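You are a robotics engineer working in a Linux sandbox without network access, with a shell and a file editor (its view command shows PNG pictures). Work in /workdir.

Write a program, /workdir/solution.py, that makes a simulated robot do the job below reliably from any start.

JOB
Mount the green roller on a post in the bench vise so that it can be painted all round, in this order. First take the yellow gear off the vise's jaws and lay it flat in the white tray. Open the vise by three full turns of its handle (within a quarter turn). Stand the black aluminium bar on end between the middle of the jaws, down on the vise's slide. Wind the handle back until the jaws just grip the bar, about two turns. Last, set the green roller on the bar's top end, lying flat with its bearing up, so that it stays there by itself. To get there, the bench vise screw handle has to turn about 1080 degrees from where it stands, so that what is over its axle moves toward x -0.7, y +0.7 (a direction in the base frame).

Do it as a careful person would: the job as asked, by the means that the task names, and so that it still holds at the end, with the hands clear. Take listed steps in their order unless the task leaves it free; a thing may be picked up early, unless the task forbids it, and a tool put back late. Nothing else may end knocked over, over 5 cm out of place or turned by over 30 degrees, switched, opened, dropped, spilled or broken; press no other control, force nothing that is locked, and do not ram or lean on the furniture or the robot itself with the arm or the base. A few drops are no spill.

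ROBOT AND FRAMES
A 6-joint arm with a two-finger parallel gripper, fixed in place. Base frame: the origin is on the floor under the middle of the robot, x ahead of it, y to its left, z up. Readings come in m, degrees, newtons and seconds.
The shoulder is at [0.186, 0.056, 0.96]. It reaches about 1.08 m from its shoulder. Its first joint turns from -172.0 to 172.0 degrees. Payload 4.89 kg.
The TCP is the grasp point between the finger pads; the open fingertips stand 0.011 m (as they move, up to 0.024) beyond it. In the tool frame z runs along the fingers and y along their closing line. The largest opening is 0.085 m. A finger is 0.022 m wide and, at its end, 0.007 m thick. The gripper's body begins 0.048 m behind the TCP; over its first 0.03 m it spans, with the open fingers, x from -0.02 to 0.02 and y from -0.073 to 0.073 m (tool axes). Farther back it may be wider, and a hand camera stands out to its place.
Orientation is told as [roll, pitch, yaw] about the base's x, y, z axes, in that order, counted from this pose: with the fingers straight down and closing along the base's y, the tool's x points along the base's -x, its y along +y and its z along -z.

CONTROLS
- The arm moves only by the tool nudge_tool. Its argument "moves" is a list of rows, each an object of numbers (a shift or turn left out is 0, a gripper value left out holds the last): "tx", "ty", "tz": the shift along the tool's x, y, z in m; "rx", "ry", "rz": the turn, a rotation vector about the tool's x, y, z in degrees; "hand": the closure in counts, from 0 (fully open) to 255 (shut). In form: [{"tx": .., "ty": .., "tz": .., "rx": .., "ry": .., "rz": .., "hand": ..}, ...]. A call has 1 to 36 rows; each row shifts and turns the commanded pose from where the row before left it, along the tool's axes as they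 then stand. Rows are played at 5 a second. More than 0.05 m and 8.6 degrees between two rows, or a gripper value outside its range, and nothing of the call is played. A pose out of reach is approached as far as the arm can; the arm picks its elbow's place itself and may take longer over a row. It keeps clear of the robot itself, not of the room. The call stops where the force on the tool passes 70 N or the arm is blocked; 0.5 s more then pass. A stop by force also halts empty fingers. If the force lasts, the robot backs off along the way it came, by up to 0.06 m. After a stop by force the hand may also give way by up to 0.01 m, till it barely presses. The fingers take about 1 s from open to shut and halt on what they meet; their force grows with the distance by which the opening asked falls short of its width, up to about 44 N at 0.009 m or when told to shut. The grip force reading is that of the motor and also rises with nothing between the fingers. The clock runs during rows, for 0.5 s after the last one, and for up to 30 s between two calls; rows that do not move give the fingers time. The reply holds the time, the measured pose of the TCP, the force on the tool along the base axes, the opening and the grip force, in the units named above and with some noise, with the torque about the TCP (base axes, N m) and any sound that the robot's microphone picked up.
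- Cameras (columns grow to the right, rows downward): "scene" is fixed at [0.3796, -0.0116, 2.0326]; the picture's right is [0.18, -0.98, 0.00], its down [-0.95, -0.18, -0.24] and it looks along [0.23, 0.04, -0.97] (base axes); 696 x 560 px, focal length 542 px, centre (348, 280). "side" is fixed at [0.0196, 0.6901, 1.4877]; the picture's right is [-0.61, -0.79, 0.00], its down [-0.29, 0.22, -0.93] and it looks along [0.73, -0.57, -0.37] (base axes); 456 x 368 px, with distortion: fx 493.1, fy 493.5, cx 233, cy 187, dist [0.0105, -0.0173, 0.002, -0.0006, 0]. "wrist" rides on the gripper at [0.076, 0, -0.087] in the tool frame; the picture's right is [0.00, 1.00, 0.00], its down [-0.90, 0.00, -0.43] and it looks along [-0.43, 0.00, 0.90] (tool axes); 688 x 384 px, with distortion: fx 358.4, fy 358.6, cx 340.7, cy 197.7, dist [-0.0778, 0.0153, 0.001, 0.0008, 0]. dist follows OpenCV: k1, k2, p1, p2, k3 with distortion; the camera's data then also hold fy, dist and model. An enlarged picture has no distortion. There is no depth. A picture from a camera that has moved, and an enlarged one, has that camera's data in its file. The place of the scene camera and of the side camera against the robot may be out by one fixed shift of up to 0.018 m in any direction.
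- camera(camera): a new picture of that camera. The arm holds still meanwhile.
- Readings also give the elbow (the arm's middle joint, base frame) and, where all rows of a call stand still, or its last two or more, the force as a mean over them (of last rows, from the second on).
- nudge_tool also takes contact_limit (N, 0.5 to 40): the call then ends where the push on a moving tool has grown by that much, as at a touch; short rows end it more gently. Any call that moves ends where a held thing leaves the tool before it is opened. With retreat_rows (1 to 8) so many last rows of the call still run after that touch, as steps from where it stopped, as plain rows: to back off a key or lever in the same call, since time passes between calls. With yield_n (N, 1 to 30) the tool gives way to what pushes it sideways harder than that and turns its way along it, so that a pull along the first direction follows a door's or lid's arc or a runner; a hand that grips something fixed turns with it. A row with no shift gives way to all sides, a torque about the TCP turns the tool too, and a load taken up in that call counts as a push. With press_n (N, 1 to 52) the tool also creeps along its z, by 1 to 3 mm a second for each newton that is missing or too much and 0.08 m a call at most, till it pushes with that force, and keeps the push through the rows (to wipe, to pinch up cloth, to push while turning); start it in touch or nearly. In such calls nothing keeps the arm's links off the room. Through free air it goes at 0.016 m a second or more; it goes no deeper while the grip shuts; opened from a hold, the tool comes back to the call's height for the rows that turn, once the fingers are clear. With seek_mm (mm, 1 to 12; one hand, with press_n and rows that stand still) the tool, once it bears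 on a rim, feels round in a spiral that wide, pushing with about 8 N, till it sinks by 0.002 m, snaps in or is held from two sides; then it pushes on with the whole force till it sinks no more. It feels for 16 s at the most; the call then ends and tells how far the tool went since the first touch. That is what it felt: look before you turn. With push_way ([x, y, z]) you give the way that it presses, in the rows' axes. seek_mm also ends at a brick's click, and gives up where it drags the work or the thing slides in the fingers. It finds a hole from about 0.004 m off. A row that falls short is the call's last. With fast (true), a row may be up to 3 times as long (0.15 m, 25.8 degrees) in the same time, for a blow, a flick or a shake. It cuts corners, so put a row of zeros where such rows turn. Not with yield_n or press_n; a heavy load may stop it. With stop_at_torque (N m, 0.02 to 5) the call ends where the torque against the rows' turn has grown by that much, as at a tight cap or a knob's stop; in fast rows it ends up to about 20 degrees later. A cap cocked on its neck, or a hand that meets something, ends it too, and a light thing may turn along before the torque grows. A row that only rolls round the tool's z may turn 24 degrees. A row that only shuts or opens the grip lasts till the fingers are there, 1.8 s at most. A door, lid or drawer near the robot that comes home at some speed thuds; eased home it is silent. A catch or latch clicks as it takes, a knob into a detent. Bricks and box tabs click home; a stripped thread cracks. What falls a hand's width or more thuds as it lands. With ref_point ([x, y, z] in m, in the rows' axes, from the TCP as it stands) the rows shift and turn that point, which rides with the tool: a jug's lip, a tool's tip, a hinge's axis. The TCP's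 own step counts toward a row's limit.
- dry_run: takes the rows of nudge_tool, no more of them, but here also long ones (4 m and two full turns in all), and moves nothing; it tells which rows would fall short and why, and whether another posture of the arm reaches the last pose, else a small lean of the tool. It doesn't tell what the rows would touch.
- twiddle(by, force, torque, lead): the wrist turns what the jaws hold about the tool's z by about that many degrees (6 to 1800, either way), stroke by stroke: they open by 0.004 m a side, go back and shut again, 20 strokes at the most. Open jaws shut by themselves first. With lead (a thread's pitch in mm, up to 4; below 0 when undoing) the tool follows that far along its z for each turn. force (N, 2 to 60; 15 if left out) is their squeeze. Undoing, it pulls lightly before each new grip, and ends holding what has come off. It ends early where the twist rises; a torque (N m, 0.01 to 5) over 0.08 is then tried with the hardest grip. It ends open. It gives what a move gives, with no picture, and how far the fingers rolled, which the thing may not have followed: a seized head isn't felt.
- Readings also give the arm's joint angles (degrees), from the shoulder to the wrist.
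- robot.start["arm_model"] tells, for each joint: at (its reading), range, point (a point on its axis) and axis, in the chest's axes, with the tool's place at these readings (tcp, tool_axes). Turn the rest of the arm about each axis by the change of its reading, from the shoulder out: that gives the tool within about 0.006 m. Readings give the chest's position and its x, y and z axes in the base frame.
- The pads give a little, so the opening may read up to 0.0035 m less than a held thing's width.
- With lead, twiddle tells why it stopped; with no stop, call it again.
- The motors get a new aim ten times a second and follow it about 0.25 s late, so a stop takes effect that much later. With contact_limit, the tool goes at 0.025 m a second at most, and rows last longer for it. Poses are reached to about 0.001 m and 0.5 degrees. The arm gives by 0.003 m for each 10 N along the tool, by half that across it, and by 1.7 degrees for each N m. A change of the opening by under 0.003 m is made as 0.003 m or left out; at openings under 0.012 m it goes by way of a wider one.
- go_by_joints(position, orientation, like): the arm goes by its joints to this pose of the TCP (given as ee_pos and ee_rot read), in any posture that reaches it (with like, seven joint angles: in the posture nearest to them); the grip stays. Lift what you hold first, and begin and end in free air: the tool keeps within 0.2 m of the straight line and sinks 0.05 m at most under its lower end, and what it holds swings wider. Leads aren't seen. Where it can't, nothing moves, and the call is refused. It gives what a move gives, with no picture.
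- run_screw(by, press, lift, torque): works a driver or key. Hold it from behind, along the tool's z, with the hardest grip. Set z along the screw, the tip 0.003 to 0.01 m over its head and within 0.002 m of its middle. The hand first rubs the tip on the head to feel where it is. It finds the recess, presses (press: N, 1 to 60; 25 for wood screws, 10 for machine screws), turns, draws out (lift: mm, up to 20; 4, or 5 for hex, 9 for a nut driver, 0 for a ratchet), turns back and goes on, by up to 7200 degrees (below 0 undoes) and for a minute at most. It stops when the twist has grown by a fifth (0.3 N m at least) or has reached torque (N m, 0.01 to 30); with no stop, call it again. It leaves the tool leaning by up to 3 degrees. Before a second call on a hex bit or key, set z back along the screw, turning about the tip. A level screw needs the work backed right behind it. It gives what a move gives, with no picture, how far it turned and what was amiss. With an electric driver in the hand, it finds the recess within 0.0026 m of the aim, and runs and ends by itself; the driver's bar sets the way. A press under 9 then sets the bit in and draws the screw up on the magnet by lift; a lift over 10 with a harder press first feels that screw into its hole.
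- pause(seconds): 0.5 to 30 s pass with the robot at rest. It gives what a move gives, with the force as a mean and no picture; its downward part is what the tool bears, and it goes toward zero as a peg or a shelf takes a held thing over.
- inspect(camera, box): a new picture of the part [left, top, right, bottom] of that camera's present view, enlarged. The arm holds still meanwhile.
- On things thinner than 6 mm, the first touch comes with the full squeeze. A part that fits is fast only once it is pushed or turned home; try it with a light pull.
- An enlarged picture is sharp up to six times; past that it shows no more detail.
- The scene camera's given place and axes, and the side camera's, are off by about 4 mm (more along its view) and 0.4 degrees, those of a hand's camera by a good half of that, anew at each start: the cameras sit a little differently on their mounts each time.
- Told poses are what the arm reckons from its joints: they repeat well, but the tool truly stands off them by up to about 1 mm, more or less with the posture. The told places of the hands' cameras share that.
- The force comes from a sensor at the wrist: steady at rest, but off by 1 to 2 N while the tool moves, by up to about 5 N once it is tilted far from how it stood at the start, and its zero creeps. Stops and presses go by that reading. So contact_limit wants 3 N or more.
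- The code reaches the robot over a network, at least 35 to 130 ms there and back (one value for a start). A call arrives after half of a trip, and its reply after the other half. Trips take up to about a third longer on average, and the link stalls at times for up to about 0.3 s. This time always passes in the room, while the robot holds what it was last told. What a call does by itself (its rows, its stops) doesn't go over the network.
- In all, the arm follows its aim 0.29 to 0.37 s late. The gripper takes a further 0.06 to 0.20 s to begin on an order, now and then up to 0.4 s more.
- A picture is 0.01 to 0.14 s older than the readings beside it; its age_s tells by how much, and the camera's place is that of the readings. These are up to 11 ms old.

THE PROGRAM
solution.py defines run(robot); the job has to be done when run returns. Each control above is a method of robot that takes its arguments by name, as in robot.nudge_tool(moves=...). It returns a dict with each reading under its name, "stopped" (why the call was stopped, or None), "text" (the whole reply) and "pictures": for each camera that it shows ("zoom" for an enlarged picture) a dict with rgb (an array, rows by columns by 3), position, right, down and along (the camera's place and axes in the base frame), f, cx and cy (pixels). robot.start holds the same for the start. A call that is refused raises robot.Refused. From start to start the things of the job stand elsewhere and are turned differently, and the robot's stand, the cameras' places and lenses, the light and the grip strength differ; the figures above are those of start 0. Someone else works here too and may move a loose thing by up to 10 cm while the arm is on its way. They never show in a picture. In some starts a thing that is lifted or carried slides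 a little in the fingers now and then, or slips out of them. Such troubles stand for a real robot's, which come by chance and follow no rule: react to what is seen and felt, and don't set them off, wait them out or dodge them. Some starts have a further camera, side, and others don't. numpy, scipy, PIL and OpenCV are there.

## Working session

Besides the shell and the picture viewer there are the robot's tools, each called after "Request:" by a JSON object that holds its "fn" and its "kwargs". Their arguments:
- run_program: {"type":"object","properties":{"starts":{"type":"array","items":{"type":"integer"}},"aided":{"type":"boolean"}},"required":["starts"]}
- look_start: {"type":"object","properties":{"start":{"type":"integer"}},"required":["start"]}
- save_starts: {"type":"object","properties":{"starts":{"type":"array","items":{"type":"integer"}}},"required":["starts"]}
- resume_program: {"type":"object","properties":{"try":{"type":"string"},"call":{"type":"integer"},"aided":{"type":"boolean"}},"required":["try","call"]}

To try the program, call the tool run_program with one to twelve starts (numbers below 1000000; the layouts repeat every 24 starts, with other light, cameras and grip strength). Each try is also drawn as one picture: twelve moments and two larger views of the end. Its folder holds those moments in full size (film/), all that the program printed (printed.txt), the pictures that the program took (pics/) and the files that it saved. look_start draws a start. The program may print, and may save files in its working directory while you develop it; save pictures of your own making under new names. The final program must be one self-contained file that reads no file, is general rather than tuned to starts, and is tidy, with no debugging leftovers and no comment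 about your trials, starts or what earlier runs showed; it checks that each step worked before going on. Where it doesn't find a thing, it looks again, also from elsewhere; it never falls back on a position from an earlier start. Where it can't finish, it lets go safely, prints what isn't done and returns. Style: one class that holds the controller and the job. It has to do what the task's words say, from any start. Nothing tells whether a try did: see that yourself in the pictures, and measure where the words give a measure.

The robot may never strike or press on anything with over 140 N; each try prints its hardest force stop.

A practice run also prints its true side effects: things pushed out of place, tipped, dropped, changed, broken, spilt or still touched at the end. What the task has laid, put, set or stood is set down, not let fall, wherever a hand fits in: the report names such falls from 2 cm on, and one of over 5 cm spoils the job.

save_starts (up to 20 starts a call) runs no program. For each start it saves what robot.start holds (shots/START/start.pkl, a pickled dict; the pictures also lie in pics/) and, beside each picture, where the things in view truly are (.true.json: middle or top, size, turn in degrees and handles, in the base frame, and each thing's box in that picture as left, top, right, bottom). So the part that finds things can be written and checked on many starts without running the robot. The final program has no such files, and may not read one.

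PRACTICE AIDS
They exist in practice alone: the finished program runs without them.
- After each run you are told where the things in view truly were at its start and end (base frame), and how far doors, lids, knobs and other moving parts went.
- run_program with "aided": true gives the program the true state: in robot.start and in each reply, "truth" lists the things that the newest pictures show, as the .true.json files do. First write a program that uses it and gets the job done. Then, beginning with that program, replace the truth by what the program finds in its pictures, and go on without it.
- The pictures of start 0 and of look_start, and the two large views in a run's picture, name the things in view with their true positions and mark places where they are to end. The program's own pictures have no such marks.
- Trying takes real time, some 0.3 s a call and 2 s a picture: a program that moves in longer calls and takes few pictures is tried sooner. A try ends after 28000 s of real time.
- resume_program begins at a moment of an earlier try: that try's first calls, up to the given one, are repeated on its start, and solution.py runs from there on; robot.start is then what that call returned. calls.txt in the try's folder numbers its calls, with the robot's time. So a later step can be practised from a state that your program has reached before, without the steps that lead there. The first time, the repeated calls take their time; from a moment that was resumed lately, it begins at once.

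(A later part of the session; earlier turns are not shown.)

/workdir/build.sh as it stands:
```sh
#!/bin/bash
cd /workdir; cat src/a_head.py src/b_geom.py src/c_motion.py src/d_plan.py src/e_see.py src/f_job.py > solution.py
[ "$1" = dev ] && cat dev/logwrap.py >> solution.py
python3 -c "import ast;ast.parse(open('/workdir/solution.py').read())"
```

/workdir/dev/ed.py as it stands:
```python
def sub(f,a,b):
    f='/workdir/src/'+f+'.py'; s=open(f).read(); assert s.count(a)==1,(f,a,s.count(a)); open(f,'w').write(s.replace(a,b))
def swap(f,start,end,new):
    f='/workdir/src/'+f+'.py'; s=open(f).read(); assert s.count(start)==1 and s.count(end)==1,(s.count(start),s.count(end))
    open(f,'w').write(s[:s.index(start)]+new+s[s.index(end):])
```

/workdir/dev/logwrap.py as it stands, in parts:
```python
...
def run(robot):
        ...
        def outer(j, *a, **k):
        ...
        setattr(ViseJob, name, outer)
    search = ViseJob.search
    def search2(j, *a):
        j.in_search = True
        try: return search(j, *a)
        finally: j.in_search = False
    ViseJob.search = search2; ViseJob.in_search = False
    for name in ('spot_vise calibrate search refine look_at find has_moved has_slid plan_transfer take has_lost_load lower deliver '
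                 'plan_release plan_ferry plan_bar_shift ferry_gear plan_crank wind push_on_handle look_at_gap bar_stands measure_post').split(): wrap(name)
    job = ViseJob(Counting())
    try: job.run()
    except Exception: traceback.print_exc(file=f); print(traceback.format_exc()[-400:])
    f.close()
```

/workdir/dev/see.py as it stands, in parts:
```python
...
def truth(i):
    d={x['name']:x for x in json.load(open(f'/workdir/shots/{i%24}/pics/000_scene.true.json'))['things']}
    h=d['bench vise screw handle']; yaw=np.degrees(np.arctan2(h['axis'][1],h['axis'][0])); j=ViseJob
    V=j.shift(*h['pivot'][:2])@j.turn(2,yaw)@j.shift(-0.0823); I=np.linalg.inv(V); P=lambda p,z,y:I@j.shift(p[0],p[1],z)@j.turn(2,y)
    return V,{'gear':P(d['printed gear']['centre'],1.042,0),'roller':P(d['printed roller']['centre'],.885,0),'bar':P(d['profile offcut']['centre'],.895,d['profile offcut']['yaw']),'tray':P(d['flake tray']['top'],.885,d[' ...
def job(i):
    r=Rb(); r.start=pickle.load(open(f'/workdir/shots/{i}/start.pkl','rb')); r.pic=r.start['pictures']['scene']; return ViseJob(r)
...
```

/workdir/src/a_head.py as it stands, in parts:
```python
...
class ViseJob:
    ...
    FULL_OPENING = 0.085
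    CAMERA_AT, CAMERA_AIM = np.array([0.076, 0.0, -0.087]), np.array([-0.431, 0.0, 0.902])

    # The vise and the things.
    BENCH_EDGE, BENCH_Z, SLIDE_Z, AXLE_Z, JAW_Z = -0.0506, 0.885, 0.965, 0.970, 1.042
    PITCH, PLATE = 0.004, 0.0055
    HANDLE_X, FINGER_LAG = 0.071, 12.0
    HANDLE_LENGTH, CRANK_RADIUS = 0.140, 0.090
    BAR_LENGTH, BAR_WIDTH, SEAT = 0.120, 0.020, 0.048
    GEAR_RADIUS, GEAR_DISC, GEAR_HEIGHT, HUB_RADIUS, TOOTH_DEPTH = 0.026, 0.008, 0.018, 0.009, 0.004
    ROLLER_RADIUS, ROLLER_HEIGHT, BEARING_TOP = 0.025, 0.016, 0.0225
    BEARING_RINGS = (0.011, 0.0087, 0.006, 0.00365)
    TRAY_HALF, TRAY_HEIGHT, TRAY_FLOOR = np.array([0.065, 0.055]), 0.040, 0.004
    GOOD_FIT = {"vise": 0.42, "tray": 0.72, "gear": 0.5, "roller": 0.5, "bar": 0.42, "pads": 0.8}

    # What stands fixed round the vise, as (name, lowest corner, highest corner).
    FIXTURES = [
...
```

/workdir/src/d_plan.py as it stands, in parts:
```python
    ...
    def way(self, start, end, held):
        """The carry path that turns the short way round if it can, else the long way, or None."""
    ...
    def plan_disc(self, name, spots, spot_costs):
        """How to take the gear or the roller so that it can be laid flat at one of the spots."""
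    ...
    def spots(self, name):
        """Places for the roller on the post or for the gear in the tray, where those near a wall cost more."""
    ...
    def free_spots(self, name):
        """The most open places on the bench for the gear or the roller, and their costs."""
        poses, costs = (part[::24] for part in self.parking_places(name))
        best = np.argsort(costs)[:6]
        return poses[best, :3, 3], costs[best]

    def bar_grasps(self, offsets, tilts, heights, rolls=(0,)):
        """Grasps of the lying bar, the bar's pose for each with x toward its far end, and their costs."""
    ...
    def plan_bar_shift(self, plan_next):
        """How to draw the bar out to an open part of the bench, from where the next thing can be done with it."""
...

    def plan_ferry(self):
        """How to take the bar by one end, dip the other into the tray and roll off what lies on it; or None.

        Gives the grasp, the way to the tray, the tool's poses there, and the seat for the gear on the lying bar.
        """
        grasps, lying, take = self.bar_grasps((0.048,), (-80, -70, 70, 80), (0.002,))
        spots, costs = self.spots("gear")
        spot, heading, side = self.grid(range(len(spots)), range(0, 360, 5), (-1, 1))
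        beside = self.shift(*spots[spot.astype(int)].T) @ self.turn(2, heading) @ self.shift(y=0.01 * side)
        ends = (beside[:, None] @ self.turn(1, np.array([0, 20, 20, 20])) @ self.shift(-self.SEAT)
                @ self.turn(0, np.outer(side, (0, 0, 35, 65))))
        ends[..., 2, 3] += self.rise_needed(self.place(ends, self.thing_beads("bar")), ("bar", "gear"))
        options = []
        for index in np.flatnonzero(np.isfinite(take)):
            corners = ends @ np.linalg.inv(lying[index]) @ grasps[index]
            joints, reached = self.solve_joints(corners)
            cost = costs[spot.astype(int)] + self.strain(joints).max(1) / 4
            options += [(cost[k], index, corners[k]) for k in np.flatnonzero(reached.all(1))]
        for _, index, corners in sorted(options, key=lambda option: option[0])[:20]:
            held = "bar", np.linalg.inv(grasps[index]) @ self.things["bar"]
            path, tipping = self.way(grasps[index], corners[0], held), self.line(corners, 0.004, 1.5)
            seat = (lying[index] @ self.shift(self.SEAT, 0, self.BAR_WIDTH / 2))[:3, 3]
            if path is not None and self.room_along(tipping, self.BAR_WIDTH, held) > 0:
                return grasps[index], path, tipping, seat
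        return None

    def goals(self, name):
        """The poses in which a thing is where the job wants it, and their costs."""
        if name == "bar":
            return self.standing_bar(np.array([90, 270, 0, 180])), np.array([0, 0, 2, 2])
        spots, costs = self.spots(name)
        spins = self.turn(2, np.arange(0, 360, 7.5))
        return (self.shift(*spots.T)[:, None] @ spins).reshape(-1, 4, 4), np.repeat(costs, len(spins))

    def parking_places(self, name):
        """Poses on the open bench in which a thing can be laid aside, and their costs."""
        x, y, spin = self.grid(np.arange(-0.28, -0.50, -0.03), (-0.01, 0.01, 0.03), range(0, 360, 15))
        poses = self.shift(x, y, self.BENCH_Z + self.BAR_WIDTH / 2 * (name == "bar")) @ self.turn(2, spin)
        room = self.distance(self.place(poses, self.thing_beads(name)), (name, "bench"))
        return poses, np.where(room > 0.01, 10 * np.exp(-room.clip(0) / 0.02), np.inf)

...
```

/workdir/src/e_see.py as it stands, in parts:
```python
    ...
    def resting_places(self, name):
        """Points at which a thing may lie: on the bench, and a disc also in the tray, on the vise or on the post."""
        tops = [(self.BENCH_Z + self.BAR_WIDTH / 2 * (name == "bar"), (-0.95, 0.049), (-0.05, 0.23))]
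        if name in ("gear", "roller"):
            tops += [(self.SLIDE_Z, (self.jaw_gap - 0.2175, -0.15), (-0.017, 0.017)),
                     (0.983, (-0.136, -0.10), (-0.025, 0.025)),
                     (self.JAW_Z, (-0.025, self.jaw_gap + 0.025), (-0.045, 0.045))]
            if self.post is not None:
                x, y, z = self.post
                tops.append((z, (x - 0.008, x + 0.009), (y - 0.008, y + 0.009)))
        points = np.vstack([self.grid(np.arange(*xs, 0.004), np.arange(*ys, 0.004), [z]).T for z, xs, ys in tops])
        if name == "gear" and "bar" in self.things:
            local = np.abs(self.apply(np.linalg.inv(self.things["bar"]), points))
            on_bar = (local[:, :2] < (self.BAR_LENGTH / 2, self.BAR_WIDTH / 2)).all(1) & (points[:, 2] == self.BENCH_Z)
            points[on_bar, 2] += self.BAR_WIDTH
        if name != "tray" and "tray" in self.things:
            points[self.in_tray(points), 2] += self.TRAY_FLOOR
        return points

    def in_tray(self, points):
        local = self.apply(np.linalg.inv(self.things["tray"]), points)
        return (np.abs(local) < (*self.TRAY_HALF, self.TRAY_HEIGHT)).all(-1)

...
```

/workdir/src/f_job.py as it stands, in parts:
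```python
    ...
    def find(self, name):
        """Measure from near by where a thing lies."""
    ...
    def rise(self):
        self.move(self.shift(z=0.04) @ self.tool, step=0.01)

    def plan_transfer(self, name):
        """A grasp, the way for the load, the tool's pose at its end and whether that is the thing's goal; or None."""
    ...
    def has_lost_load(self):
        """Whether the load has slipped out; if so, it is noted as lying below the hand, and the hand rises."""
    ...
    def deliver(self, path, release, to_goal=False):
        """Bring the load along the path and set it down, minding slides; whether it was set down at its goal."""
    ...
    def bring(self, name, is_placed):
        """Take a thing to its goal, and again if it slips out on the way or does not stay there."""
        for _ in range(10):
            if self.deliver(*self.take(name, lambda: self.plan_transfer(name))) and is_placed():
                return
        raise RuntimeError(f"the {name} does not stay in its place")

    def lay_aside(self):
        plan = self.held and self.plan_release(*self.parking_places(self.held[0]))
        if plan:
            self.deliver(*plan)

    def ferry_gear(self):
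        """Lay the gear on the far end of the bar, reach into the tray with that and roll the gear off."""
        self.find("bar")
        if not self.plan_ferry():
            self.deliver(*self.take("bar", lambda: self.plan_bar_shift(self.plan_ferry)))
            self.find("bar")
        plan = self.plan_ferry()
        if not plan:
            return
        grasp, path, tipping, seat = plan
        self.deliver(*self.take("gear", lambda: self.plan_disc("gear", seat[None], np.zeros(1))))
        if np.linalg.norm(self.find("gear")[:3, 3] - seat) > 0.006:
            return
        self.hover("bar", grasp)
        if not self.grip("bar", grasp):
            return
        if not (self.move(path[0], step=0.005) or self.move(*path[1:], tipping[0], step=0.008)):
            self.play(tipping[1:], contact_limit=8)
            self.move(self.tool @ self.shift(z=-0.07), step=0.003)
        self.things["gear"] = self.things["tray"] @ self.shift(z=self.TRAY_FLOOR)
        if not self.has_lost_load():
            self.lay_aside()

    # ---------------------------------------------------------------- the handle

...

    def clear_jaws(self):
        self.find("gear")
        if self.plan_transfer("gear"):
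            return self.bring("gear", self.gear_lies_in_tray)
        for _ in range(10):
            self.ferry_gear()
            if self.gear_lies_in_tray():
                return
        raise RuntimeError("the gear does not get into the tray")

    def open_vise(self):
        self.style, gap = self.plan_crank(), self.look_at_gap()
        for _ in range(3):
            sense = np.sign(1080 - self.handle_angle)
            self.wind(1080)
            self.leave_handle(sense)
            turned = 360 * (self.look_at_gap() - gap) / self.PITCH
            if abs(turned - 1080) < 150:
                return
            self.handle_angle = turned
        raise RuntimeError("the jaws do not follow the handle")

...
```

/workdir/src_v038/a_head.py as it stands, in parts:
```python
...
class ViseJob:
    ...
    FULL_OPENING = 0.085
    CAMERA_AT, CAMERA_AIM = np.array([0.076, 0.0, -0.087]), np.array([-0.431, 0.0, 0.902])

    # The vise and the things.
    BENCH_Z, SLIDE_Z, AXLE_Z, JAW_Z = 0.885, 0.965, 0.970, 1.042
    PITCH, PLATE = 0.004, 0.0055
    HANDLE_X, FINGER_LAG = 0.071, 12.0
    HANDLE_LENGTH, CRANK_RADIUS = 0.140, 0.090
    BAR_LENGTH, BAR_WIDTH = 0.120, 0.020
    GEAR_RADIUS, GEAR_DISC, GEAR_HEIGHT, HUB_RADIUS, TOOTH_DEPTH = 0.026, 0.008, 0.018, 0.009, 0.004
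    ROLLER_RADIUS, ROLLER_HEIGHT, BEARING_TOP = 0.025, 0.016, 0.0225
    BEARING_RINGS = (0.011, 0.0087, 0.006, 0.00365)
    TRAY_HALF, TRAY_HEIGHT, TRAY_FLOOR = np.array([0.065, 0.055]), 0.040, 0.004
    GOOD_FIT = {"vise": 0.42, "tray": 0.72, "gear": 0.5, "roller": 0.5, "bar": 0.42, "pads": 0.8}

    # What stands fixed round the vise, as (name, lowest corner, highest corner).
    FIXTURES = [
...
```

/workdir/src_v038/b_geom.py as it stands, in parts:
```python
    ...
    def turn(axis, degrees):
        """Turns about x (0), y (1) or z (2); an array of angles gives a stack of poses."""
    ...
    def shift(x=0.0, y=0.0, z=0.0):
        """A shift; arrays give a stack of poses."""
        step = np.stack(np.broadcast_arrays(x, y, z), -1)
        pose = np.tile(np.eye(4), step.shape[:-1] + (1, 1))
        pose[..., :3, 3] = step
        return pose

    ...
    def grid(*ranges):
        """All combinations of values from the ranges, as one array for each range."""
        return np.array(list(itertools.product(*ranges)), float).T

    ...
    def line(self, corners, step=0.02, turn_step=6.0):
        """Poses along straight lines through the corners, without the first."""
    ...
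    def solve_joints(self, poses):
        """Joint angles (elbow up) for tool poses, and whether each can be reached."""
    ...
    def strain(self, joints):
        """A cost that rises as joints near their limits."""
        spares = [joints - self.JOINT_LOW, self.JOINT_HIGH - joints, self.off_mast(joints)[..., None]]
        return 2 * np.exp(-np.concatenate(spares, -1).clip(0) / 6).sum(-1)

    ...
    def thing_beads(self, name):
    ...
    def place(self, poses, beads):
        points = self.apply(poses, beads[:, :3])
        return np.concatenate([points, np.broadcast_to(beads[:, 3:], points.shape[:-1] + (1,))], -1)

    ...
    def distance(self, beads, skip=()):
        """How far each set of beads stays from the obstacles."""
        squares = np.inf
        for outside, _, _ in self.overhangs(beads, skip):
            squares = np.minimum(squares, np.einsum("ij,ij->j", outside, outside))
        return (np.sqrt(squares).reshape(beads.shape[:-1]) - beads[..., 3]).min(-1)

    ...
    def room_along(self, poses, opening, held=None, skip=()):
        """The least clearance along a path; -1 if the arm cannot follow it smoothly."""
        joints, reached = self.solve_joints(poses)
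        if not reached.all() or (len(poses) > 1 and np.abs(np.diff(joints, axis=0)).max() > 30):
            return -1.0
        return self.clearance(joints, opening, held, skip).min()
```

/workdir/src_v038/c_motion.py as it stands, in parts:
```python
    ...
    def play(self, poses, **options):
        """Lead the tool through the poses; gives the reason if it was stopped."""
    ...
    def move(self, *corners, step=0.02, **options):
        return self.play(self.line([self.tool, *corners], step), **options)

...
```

View /workdir/v/a.png

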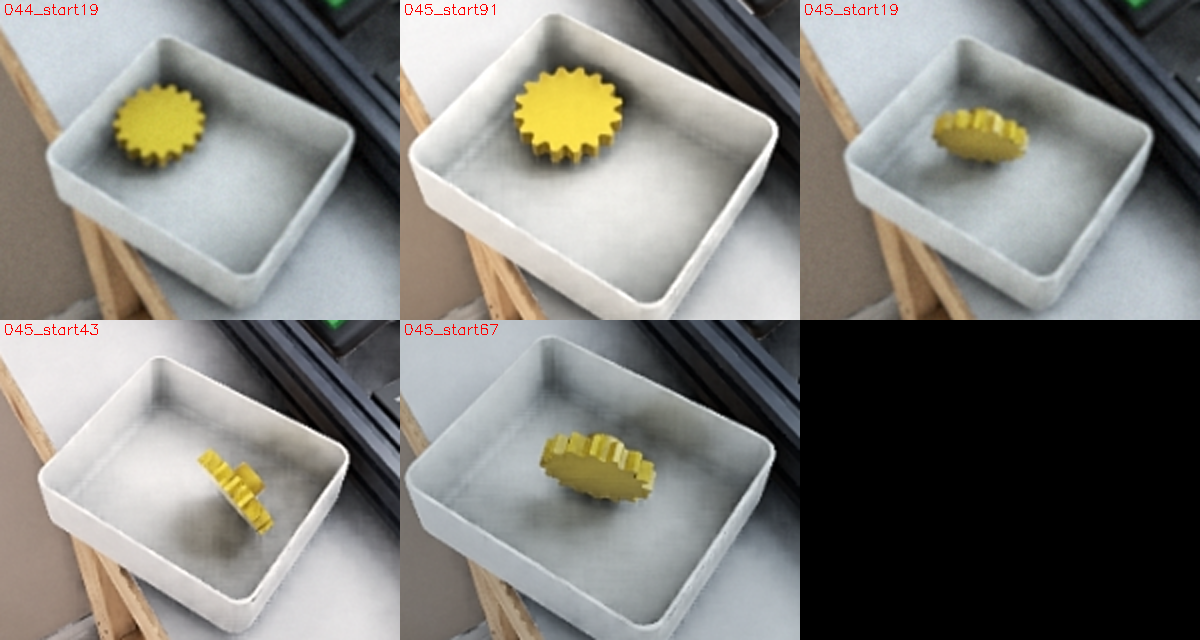

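```bash
cd /workdir && cp -r src src_v045_ferry && grep -ho "has_moved \w* -> True" runs/0[23]*/log.txt | sort | uniq -c && python3 - <<'E'
import sys; sys.path.insert(0,'dev')
from ed import *
sub('a_head','BAR_LENGTH, BAR_WIDTH, SEAT = 0.120, 0.020, 0.048','BAR_LENGTH, BAR_WIDTH = 0.120, 0.020')
swap('e_see','''        if name == "gear" and "bar" in self.things:''','''        if name != "tray" and "tray" in self.things:''','')
swap('d_plan','''    def plan_ferry(self):''','''    def goals(self, name):''','''    def plan_stroke(self, goal):
        """How to take the bar by one end and draw or push the tray to the goal with the other; or None.

        The bar bears on the tray's nearer wall in line with its middle.  Gives the grasp, the way and the stroke.
        """
        tray = self.things["tray"]
        step = (goal - tray)[:3, 3]
        ahead = step / np.linalg.norm(step)
        wall = tray[:3, 3] + np.sign(ahead[0]) * ahead / np.abs(ahead @ tray[:3, :2] / self.TRAY_HALF).max()
        gap, heading, dip, flip = self.grid((0.02, 0.03, 0.04), range(0, 360, 10), (40, 50, 60), (0, 180))
        starts = (self.shift(*(wall - np.outer(gap, ahead) + (0, 0, 0.018)).T) @ self.turn(2, heading)
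                  @ self.turn(1, dip) @ self.shift(-self.BAR_LENGTH / 2) @ self.turn(0, flip))
        slack = self.distance(self.place(starts, self.thing_beads("bar")), ("bar", "bench"))
        grasps, lying, take = self.bar_grasps((0.048,), (-80, -70, -60, 60, 70, 80), (0.002,))
        poses = starts[:, None] @ np.linalg.inv(lying) @ grasps
        joints, reached = self.solve_joints(poses)
        costs = np.where(reached & (slack[:, None] > 0.002), take + self.strain(joints) - dip[:, None] / 20, np.inf)
        for best in np.argsort(costs, None)[:min(40, np.isfinite(costs).sum())]:
            i, j = np.unravel_index(best, costs.shape)
            held, end = ("bar", np.linalg.inv(grasps[j]) @ self.things["bar"]), self.shift(*step + slack[i] * ahead)
            stroke = self.line([poses[i, j], end @ poses[i, j], self.shift(*step) @ poses[i, j]], 0.005)
            if self.room_along(stroke, self.BAR_WIDTH, held, ("tray",)) > 0.002:
                path = self.way(grasps[j], poses[i, j], held)
                if path is not None:
                    return grasps[j], path, stroke
        return None

''')
E
cat > dev/l19h.py <<'E'
import sys; sys.path.insert(0,'/workdir/dev')
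from see import *
j=job(19); V,th=truth(19); j.vise=V; j.things=dict(th); home=th['tray']
j.things['roller']=j.shift(-.28,.02,.885)
for dx in np.arange(.10,.22,.02):
    j.things['tray']=j.shift(dx)@home; j.things['bar']=j.shift(-.33,0,.895)@j.turn(2,90)
    print(round(dx,2), j.plan_disc('gear',*j.spots('gear')) is not None)
near=j.shift(.16)@home
for rx in (-.26,-.40):
  j.things['roller']=j.shift(rx,.02,.885)
  for x in (-.30,-.34,-.38):
    row=[]
    for yaw in range(41,170,25):
        j.things['bar']=j.shift(x,-.005,.895)@j.turn(2,yaw); t=time.time()
        j.things['tray']=home; p=j.plan_stroke(near); j.things['tray']=near; q=j.plan_stroke(home)
        row.append(f"{yaw}:{'Y' if p else '-'}{'Y' if q else '-'}({time.time()-t:.1f}s)")
    print(rx,x,*row)
E
python3 dev/l19h.py
```

```text
     19 has_moved bar -> True
      5 has_moved gear -> True
      4 has_moved roller -> True
      1 has_moved tray -> True
0.1 False
0.12 False
0.14 False
0.16 False
0.18 False
0.2 True
-0.26 -0.3 41:--(0.0s) 66:-Y(0.1s) 91:-Y(0.1s) 116:-Y(0.1s) 141:-Y(0.1s) 166:--(0.0s)
-0.26 -0.34 41:--(0.0s) 66:-Y(0.1s) 91:-Y(0.1s) 116:-Y(0.1s) 141:-Y(0.1s) 166:--(0.0s)
-0.26 -0.38 41:--(0.0s) 66:-Y(0.1s) 91:-Y(0.1s) 116:-Y(0.1s) 141:-Y(0.1s) 166:--(0.0s)
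-0.4 -0.3 41:--(0.0s) 66:-Y(0.1s) 91:-Y(0.1s) 116:-Y(0.1s) 141:-Y(0.1s) 166:--(0.1s)
-0.4 -0.34 41:--(0.1s) 66:-Y(0.1s) 91:-Y(0.1s) 116:-Y(0.1s) 141:-Y(0.1s) 166:--(0.0s)
-0.4 -0.38 41:--(0.0s) 66:-Y(0.1s) 91:-Y(0.1s) 116:-Y(0.1s) 141:-Y(0.1s) 166:--(0.0s)
```

```bash
cd /workdir && cat > dev/l19i.py <<'E'
import sys; sys.path.insert(0,'/workdir/dev')
from see import *
self=j=job(19); V,th=truth(19); j.vise=V; j.things=dict(th); tray=th['tray']
j.things['roller']=j.shift(-.26,.02,.885); j.things['bar']=j.shift(-.34,-.005,.895)@j.turn(2,116)
ahead=np.array([1.,0,0])
wall = tray[:3, 3] + np.sign(ahead[0]) * ahead / np.abs(ahead @ tray[:3, :2] / self.TRAY_HALF).max(); print(wall)
grasps, lying, take = self.bar_grasps((0.048,), (-80, -70, -60, 60, 70, 80), (0.002,)); print(take.round(1))
for side in (0,-.01):
 for z in (.02,.026,.032,.038):
  for d in (20,30,40,50,60):
    gap, heading, dip, flip = self.grid((0.012,0.016,0.02,.025, 0.03, 0.04), range(90, 200, 5), (d,), (0, 180))
    starts = (self.shift(*(wall - np.outer(gap, ahead) + (0, side, z)).T) @ self.turn(2, heading)
                  @ self.turn(1, dip) @ self.shift(-self.BAR_LENGTH / 2) @ self.turn(0, flip))
    slack = self.distance(self.place(starts, self.thing_beads("bar")), ("bar", "bench"))
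    poses = starts[:, None] @ np.linalg.inv(lying) @ grasps
    ok=j.solve_joints(poses)[1]&(slack[:,None]>.002)&np.isfinite(take)
    i=np.flatnonzero(ok.any(1))
    if len(i): print(side,z,d,'depth',round(40-1000*z+10*np.cos(np.radians(d))),len(i),sorted(set(gap[i])),heading[i].min(),heading[i].max(),set(flip[i]))
E
python3 dev/l19i.py
```

```text
[-0.619  0.001  0.885]
[inf inf inf inf inf inf 4.2 3.7 3.2 inf inf inf inf 4.  3.2 inf inf inf inf inf inf inf inf inf]
0 0.026 40 depth 22 1 [np.float64(0.04)] 145.0 145.0 {np.float64(180.0)}
0 0.032 30 depth 17 2 [np.float64(0.04)] 150.0 155.0 {np.float64(180.0)}
0 0.032 40 depth 16 1 [np.float64(0.03)] 145.0 145.0 {np.float64(180.0)}
0 0.038 30 depth 11 4 [np.float64(0.025), np.float64(0.03), np.float64(0.04)] 135.0 155.0 {np.float64(0.0), np.float64(180.0)}
0 0.038 40 depth 10 3 [np.float64(0.025), np.float64(0.03)] 145.0 150.0 {np.float64(180.0)}
-0.01 0.032 40 depth 16 1 [np.float64(0.04)] 150.0 150.0 {np.float64(180.0)}
-0.01 0.032 50 depth 14 1 [np.float64(0.03)] 150.0 150.0 {np.float64(180.0)}
-0.01 0.038 30 depth 11 2 [np.float64(0.04)] 150.0 155.0 {np.float64(180.0)}
-0.01 0.038 40 depth 10 6 [np.float64(0.025), np.float64(0.03), np.float64(0.04)] 145.0 155.0 {np.float64(180.0)}
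-0.01 0.038 50 depth 8 5 [np.float64(0.02), np.float64(0.025), np.float64(0.03)] 145.0 150.0 {np.float64(180.0)}
```

```bash
cd /workdir && python3 - <<'E'
import sys; sys.path.insert(0,'dev')
from ed import *
swap('d_plan','''        gap, heading, dip, flip = self.grid(''','''        for best in np.argsort(costs, None)''','''        gap, height, heading, dip, flip = self.grid(np.arange(0.025, 0.045, 0.005), (0.018, 0.026, 0.032),
                                                    range(0, 360, 5), (35, 40, 45), (0, 180))
        starts = (self.shift(*(wall - np.outer(gap, ahead)).T) @ self.shift(z=height) @ self.turn(2, heading)
                  @ self.turn(1, dip) @ self.shift(-self.BAR_LENGTH / 2) @ self.turn(0, flip))
        slack = self.distance(self.place(starts, self.thing_beads("bar")), ("bar", "bench"))
        grasps, lying, take = self.bar_grasps((0.05,), (-80, -70, -60, 60, 70, 80), (0.002,))
        poses = starts[:, None] @ np.linalg.inv(lying) @ grasps
        joints, reached = self.solve_joints(poses)
        costs = take + self.strain(joints) + (200 * height + np.where(slack > 0.002, 100 * slack, np.inf))[:, None]
        costs[~reached] = np.inf
''')
swap('f_job','''    def ferry_gear(self):''','''    # ---------------------------------------------------------------- the handle''','''    def move_tray(self, goal):
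        """Draw or push the tray to the goal with the bar, which is laid down again after each stroke."""
        def make_plan():
            return self.plan_stroke(goal)

        for _ in range(8):
            if np.linalg.norm((self.find("tray") - goal)[:3, 3]) < 0.02:
                return
            self.find("bar")
            if not make_plan():
                self.deliver(*self.take("bar", lambda: self.plan_bar_shift(make_plan)))
                continue
            path, stroke = self.take("bar", make_plan)
            if not (self.move(path[0], step=0.012) or self.play(path[1:]) or self.move(stroke[0], contact_limit=8)):
                self.play(stroke[1:], contact_limit=8)
                self.things["tray"] = goal
            if not self.has_lost_load():
                self.rise()
                self.lay_aside()
        raise RuntimeError("the tray does not go where the bar leads it")

    def fetch_tray(self):
        """Draw the tray along the bench till the hand reaches into it; the roller first makes way."""
        home = self.things["tray"]
        for self.things["tray"] in self.shift(np.arange(0.02, 0.3, 0.02)) @ home:
            if self.plan_transfer("gear"):
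                break
        goal = self.things["tray"] = self.shift(0.02) @ self.things["tray"]
        spots, self.things["tray"] = self.free_spots("roller"), home
        for _ in range(4):
            if home[0, 3] < self.find("roller")[0, 3] < goal[0, 3] + 0.15:
                self.deliver(*self.take("roller", lambda: self.plan_disc("roller", *spots)))
        self.move_tray(goal)

''')
swap('f_job','''    def clear_jaws(self):''','''    def open_vise(self):''','''    def clear_jaws(self):
        self.find("gear")
        home, in_reach = self.things["tray"], self.plan_transfer("gear")
        if not in_reach:
            self.fetch_tray()
        self.bring("gear", self.gear_lies_in_tray)
        if not in_reach:
            self.move_tray(home)

''')
E
sed -i 's/plan_ferry/plan_stroke/; s/ferry_gear/move_tray fetch_tray/' dev/logwrap.py; sed -i 's/near=j.shift(.16)/near=j.shift(.22)/' dev/l19h.py; cat >> dev/l19h.py <<'E'
j.things=dict(th); j.things['tray']=near; print(j.free_spots('roller'))
sp=j.free_spots('roller'); j.things['tray']=home; print(j.plan_disc('roller',*sp)[2][:3,3])
E
python3 dev/l19h.py
```

```text
0.1 False
0.12 False
0.14 False
0.16 False
0.18 False
0.2 True
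-0.26 -0.3 41:--(0.4s) 66:Y-(0.4s) 91:Y-(0.4s) 116:Y-(0.4s) 141:--(0.3s) 166:--(0.3s)
-0.26 -0.34 41:--(0.3s) 66:Y-(0.4s) 91:Y-(0.3s) 116:Y-(0.3s) 141:Y-(0.4s) 166:--(0.4s)
-0.26 -0.38 41:--(0.4s) 66:Y-(0.5s) 91:Y-(0.4s) 116:Y-(0.4s) 141:Y-(0.4s) 166:--(0.4s)
-0.4 -0.3 41:--(0.4s) 66:Y-(0.5s) 91:Y-(0.5s) 116:Y-(0.5s) 141:--(0.4s) 166:--(0.4s)
-0.4 -0.34 41:--(0.4s) 66:Y-(0.5s) 91:Y-(0.5s) 116:Y-(0.4s) 141:Y-(0.5s) 166:--(0.4s)
-0.4 -0.38 41:--(0.4s) 66:Y-(0.7s) 91:Y-(0.4s) 116:Y-(0.4s) 141:Y-(0.5s) 166:--(0.4s)
(array([[-0.46 ,  0.01 ,  0.885],
       [-0.49 , -0.01 ,  0.885],
       [-0.28 , -0.01 ,  0.885],
       [-0.46 , -0.01 ,  0.885],
       [-0.31 ,  0.01 ,  0.885],
       [-0.28 ,  0.01 ,  0.885]]), array([3.2579, 4.9847, 5.3235, 5.6065,    inf,    inf]))
[-0.4546  0.0059  0.909 ]
```

```bash
cd /workdir && python3 - <<'E'
import sys; sys.path.insert(0,'dev')
from ed import *
sub('d_plan','''        joints, reached = self.solve_joints(poses)
        costs = take + self.strain(joints) + (200 * height + np.where(slack > 0.002, 100 * slack, np.inf))[:, None]
        costs[~reached] = np.inf
''','''        joints, reached = self.solve_joints(np.array([poses, self.shift(*step) @ poses]))
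        costs = take + self.strain(joints).max(0) + (200 * height + 100 * slack)[:, None]
        costs[~reached.all(0) | (slack[:, None] < 0.002)] = np.inf
''')
sub('d_plan','''np.arange(-0.28, -0.50, -0.03)''','''np.arange(-0.25, -0.50, -0.03)''')
sub('d_plan','''        return poses, np.where(room > 0.01, 10 * np.exp(-room.clip(0) / 0.02), np.inf)''','''        free = (room > 0.01) & ~self.in_tray(poses[:, :3, 3])
        return poses, np.where(free, 10 * np.exp(-room.clip(0) / 0.02), np.inf)''')
swap('f_job','''    def move_tray(self, goal):''','''    # ---------------------------------------------------------------- the handle''','''    def move_tray(self, goal, is_there):
        """Draw or push the tray toward the goal with the bar, which is laid down again after each stroke."""
        def make_plan():
            return self.plan_stroke(goal)

        for _ in range(8):
            self.find("tray")
            if is_there():
                return
            self.find("bar")
            if not make_plan():
                self.deliver(*self.take("bar", lambda: self.plan_bar_shift(make_plan)))
                continue
            path, stroke = self.take("bar", make_plan)
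            if not (self.move(path[0], step=0.012) or self.play(path[1:]) or self.move(stroke[0], contact_limit=8)):
                self.play(stroke[1:], contact_limit=8)
                self.things["tray"] = goal
            if not self.has_lost_load():
                self.rise()
                self.lay_aside()
        raise RuntimeError("the tray does not go where the bar leads it")

    def fetch_tray(self):
        """Draw the tray along the bench till the hand reaches into it; the roller first makes way."""
        home = self.things["tray"]
        for step in np.arange(0.01, 0.3, 0.01):
            self.things["tray"] = self.shift(step) @ home
            if self.plan_transfer("gear"):
                break
        goal = self.things["tray"] = self.shift(step + 0.015) @ home
        spots = self.free_spots("roller")
        self.things["tray"] = home
        for _ in range(3):
            if home[0, 3] < self.find("roller")[0, 3] < goal[0, 3] + 0.15:
                self.deliver(*self.take("roller", lambda: self.plan_disc("roller", *spots)))
        self.move_tray(goal, lambda: self.plan_transfer("gear"))

''')
sub('f_job','''            self.move_tray(home)''','''            self.move_tray(home, lambda: np.linalg.norm((self.things["tray"] - home)[:3, 3]) < 0.025)''')
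E
python3 dev/l19h.py; ./build.sh dev
```

```text
0.1 False
0.12 False
0.14 False
0.16 False
0.18 False
0.2 True
-0.26 -0.3 41:--(0.7s) 66:YY(0.7s) 91:YY(0.6s) 116:YY(0.7s) 141:--(0.7s) 166:--(0.6s)
-0.26 -0.34 41:--(0.6s) 66:YY(0.6s) 91:YY(0.7s) 116:YY(0.7s) 141:YY(0.7s) 166:--(0.6s)
-0.26 -0.38 41:--(0.6s) 66:Y-(0.9s) 91:YY(0.6s) 116:YY(0.6s) 141:YY(0.7s) 166:--(0.5s)
-0.4 -0.3 41:--(0.6s) 66:Y-(0.8s) 91:Y-(0.8s) 116:Y-(0.8s) 141:--(0.8s) 166:--(0.5s)
-0.4 -0.34 41:--(0.6s) 66:Y-(0.8s) 91:Y-(0.7s) 116:Y-(0.7s) 141:Y-(0.9s) 166:--(0.6s)
-0.4 -0.38 41:--(0.5s) 66:Y-(0.9s) 91:Y-(0.7s) 116:Y-(0.7s) 141:Y-(0.7s) 166:--(0.5s)
(array([[-0.25 , -0.01 ,  0.885],
       [-0.25 ,  0.01 ,  0.885],
       [-0.25 ,  0.03 ,  0.885],
       [-0.28 , -0.01 ,  0.885],
       [-0.28 ,  0.01 ,  0.885],
       [-0.28 ,  0.03 ,  0.885]]), array([1.4184, 1.7422, 2.9733, 5.3235,    inf,    inf]))
[-0.2524 -0.0189  0.9074]
```

Request:
{"fn": "run_program", "kwargs": {"starts": [43]}}

```text
start 43: the program ran to its end; ended at 250 s after 115 calls; force stops 0; side effects: flake tray was pushed out of place; picture: runs/047_start43/film.png
truly, at the start (base frame, m): printed gear middle [0.27, -0.8, 1.051], turned 180.0 degrees; flake tray top [0.964, -0.796, 0.889], turned -65.0 degrees; bench vise screw handle middle [0.186, -0.795, 0.927], turned to 360.0 degrees (shut -1080.0, open 5400.0); profile offcut middle [0.635, -0.776, 0.895], turned -139.0 degrees; bench vise jaws top [0.267, -0.795, 0.977], turned 180.0 degrees; printed roller middle [0.76, -0.8, 0.893], turned 180.0 degrees
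truly, at the end (base frame, m): printed gear middle [0.788, -0.78, 0.898], turned -157.0 degrees; flake tray top [0.787, -0.779, 0.889], turned -47.0 degrees; bench vise screw handle middle [0.186, -0.795, 0.927], turned to 360.0 degrees (shut -1080.0, open 5400.0); profile offcut middle [0.613, -0.787, 0.895], turned -121.0 degrees; bench vise jaws top [0.267, -0.795, 0.977], turned 180.0 degrees; printed roller middle [0.524, -0.785, 0.893], turned 149.0 degrees; second printed roller bearing middle [0.524, -0.785, 0.904], slid to 0.0 (shut 0.0, open 0.006); test cube middle [0.515, -0.975, 0.973], turned -170.0 degrees; green-trim printer bed middle [0.515, -1.005, 0.954], slid to -0.0 (shut -0.02, open 0.12); flake tray middle [0.787, -0.779, 0.905], turned -47.0 degrees; green-trim printer print head middle [0.545, -1.034, 1.103], slid to 0.0 (shut -0.08, open 0.14); bench vise jaw middle [0.294, -0.795, 0.965], slid to 0.004 (shut -0.012, open 0.06); green-trim printer gantry middle [0.565, -1.056, 1.1], slid to -0.0 (shut -0.09, open 0.095); green-trim printer feed tube middle [0.643, -0.993, 1.244]; green-trim printer head cable middle [0.593, -1.129, 1.102]; green-trim printer heat button middle [0.529, -1.067, 1.296], slid to -0.0 (shut 0.0, open 0.003)
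truly, parts that move: bench vise screw handle turns from -1080 (shut) to 5400 (open) degrees: 360 at the start, 360 to 360 on the way, 360 at the end; bench vise jaw slides from -12 (shut) to 60 (open) mm: 4 at the start, 4 to 4 on the way, 4 at the end; green-trim printer print button slides from 0 (shut) to 3 (open) mm: -0 at the start, -0 to -0 on the way, -0 at the end; green-trim printer home button slides from 0 (shut) to 3 (open) mm: -0 at the start, -0 to -0 on the way, -0 at the end; green-trim printer print head slides from -80 (shut) to 140 (open) mm: 0 at the start, 0 to 0 on the way, 0 at the end; green-trim printer unload button slides from 0 (shut) to 3 (open) mm: -0 at the start, -0 to -0 on the way, -0 at the end; green-trim printer load button slides from 0 (shut) to 3 (open) mm: -0 at the start, -0 to -0 on the way, -0 at the end; green-trim printer bed slides from -20 (shut) to 120 (open) mm: -0 at the start, -0 to -0 on the way, -0 at the end
Stopped: the arm cannot bring the bar from where it lies to its place. Not done: lay the gear in the tray; open the vise by three turns; stand the bar between the jaws; wind the jaws onto the bar; set the roller on the bar.
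```

```bash
cd /workdir && grep -v "plan_stroke -> None\|plan_stroke P.* -> None\|plan_transfer gear -> None" runs/047_start43/log.txt | cut -c1-190 | tail -n +8 | grep -v "look_at\|search\|refine\|push_on" | head -80
```

```text
 #7 [14] calibrate -> 0.4753 vise P[ 273.1 -794.     0. ] y179 t0.0 179.49 mount (array([ 0.0009, -0.0012, -0.0004]), array([-0.0492, -0.2924,  0.0544])) (1.3s)
 #9 [20] find tray -> P[-689.6   -3.5  885. ] y26 t0.0  (0.8s)
 #11 [25] find gear -> P[   4.2    4.9 1042. ] y0 t0.0  (0.1s)
   #11 [25] plan_transfer gear -> (P[  13.9   -2.5 1073.4] y142 t56.0, arr(31, 4, 4), P[-527.8  -15.1  920.4] y142 t56.0, True)  (0.3s)
   #13 [33] find roller -> P[-486.7    2.   885. ] y0 t0.0  (0.1s)
     #15 [34] find roller -> P[-486.8    2.2  885. ] y0 t0.0  (0.1s)
     #19 [47] has_moved roller -> False  (0.0s)
   #21 [51] take roller fn -> (arr(14, 4, 4), P[-252.4  -18.9  907.4] y75 t56.0) grip [-13.4   0.   20.2] load P[-486.9    2.1  884.8] y-75 t0.2 gap 0.0484 33.8N (0.4s)
       #24 STOP stopped in row 3: the force on the tool changed by as much as was aske [-2.4 -1.8  1.3] 0.0484
       #25 STOP stopped in row 4: the force on the tool changed by as much as was aske [-2.  -1.8  1.6] 0.0484
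       #26 STOP stopped in row 4: the force on the tool changed by as much as was aske [-1.9 -2.1  1.5] 0.0484
     #26 [60] lower P[-252.4  -18.9  907.4] y75 t56.0 0.018 -> True dz 10.0 (0.0s)
   #28 [64] deliver -> False  (0.0s)
   #31 [67] find roller -> P[-250.6  -11.4  885. ] y0 t0.0  (0.1s)
   #33 [68] find roller -> P[-250.4  -11.4  885. ] y0 t0.0  (0.1s)
     #35 [71] find tray -> P[-690.7   -4.1  885. ] y25 t0.0  (1.2s)
     #37 [74] find bar -> P[-361.4  -21.2  895. ] y41 t0.0  (0.5s)
       #39 [76] find bar -> P[-361.5  -21.   895. ] y41 t0.0  (0.5s)
         #39 [76] plan_stroke P[-494.6   -3.5  885. ] y26 t0.0 -> (P[-405.4  -72.9  908.4] y66 t60.0, arr(29, 4, 4), arr(41, 4, 4))  (0.5s)
       #39 [76] plan_bar_shift fn -> (P[-393.9  -61.3  912.2] y36 t24.8, arr(5, 4, 4), P[-392.4  -65.2  912.2] y61 t24.8)  (2.3s)
       #42 [83] has_moved bar -> True  (0.9s)
       #45 [88] find bar -> P[-361.7  -21.   895. ] y41 t0.0  (0.6s)
         #45 [88] plan_stroke P[-494.6   -3.5  885. ] y26 t0.0 -> (P[-405.4  -72.9  908.4] y66 t60.0, arr(29, 4, 4), arr(41, 4, 4))  (0.6s)
       #45 [88] plan_bar_shift fn -> (P[-394.1  -61.2  912.2] y36 t24.8, arr(5, 4, 4), P[-392.4  -65.2  912.2] y61 t24.8)  (2.2s)
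     #49 [99] take bar fn -> (arr(5, 4, 4), P[-392.4  -65.2  912.2] y61 t24.8) grip [44.2 -2.4 31.7] load P[-361.6  -21.5  895.7] y41 t0.3 gap 0.0200 33.9N (6.5s)
         #52 STOP stopped in row 8: the force on the tool changed by as much as was aske [-1.4 -0.8  2.2] 0.02
       #52 [104] lower P[-392.4  -65.2  912.2] y61 t24.8 0.018 -> True dz 1.0 (0.0s)
     #54 [107] deliver -> False  (0.0s)
     #58 [118] find tray -> P[-689.7   -3.6  885. ] y26 t0.0  (1.0s)
     #60 [121] find bar -> P[-378.   -14.6  895. ] y67 t0.0  (0.5s)
     #60 [121] plan_stroke P[-494.6   -3.5  885. ] y26 t0.0 -> (P[-403.   -72.7  908.4] y67 t60.0, arr(29, 4, 4), arr(41, 4, 4))  (0.5s)
       #62 [123] find bar -> P[-377.7  -14.6  895. ] y67 t0.0  (0.5s)
       #62 [123] plan_stroke P[-494.6   -3.5  885. ] y26 t0.0 -> (P[-402.7  -72.6  908.4] y67 t60.0, arr(29, 4, 4), arr(41, 4, 4))  (0.5s)
       #66 [136] has_moved bar -> False  (0.2s)
     #68 [140] take bar fn -> (arr(29, 4, 4), arr(41, 4, 4)) grip [20.  -0.  61.4] load P[-377.7  -14.3  895. ] y67 t0.3 gap 0.0200 34.1N (1.2s)
     #74 [160] plan_release -> (arr(28, 4, 4), P[-371.6  -64.7  908.4] y60 t60.0)  (0.0s)
         #78 STOP stopped in row 9: the force on the tool changed by as much as was aske [-2.1 -2.   1.3] 0.02
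         #79 STOP stopped in row 6: the force on the tool changed by as much as was aske [-2.2 -1.8  2.7] 0.02
       #79 [173] lower P[-371.6  -64.7  908.4] y60 t60.0 0.018 -> True dz 0.2 (0.0s)
     #81 [176] deliver -> False  (0.0s)
     #87 [186] find tray -> P[-513.7  -19.2  885. ] y43 t0.0  (3.5s)
     #87 [186] plan_transfer gear -> (P[   9.9   -2.5 1075.5] y128 t46.0, arr(30, 4, 4), P[-505.6  -23.9  922.5] y150 t46.0, True)  (0.3s)
   #87 [186] move_tray P[-494.6   -3.5  885. ] y26 t0.0 fn -> None  (16.0s)
 #87 [186] fetch_tray -> None  (20.7s)
   #89 [191] find gear -> P[   3.6    4.5 1042. ] y0 t0.0  (0.1s)
   #89 [191] plan_transfer gear -> (P[   9.3   -2.9 1075.5] y128 t46.0, arr(29, 4, 4), P[-505.6  -23.9  922.5] y150 t46.0, True)  (0.3s)
   #93 [203] has_moved gear -> False  (0.0s)
 #95 [207] take gear fn -> (arr(29, 4, 4), P[-505.6  -23.9  922.5] y150 t46.0, True) grip [-17.6   0.   30. ] load P[   4.6    4.8 1042.3] y-52 t0.1 gap 0.0176 33.7N (0.4s)
   #98 [215] has_moved tray -> False  (0.0s)
     #100 STOP stopped in row 13: the force on the tool changed by as much as was ask [-2.5 -0.2  2.8] 0.0176
   #100 [220] lower P[-505.6  -23.9  922.5] y150 t46.0 0.018 -> True dz 0.2 (0.0s)
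 #102 [223] deliver -> True  (0.1s)
 #105 [226] find gear -> P[-514.6  -19.4  889. ] y0 t0.0  (0.1s)
 #106 [226] has_moved tray -> False  (0.0s)
   #108 [227] find tray -> P[-513.2  -19.4  885. ] y44 t0.0  (0.6s)
   #110 [230] find bar -> P[-340.1  -10.   895. ] y60 t0.0  (0.4s)
     #112 [232] find bar -> P[-340.3  -10.2  895. ] y60 t0.0  (0.4s)
     #112 [232] plan_bar_shift fn -> None  (6.5s)
     #114 [240] find bar -> P[-340.3  -10.   895. ] y60 t0.0  (0.5s)
     #114 [240] plan_bar_shift fn -> None  (6.9s)
```

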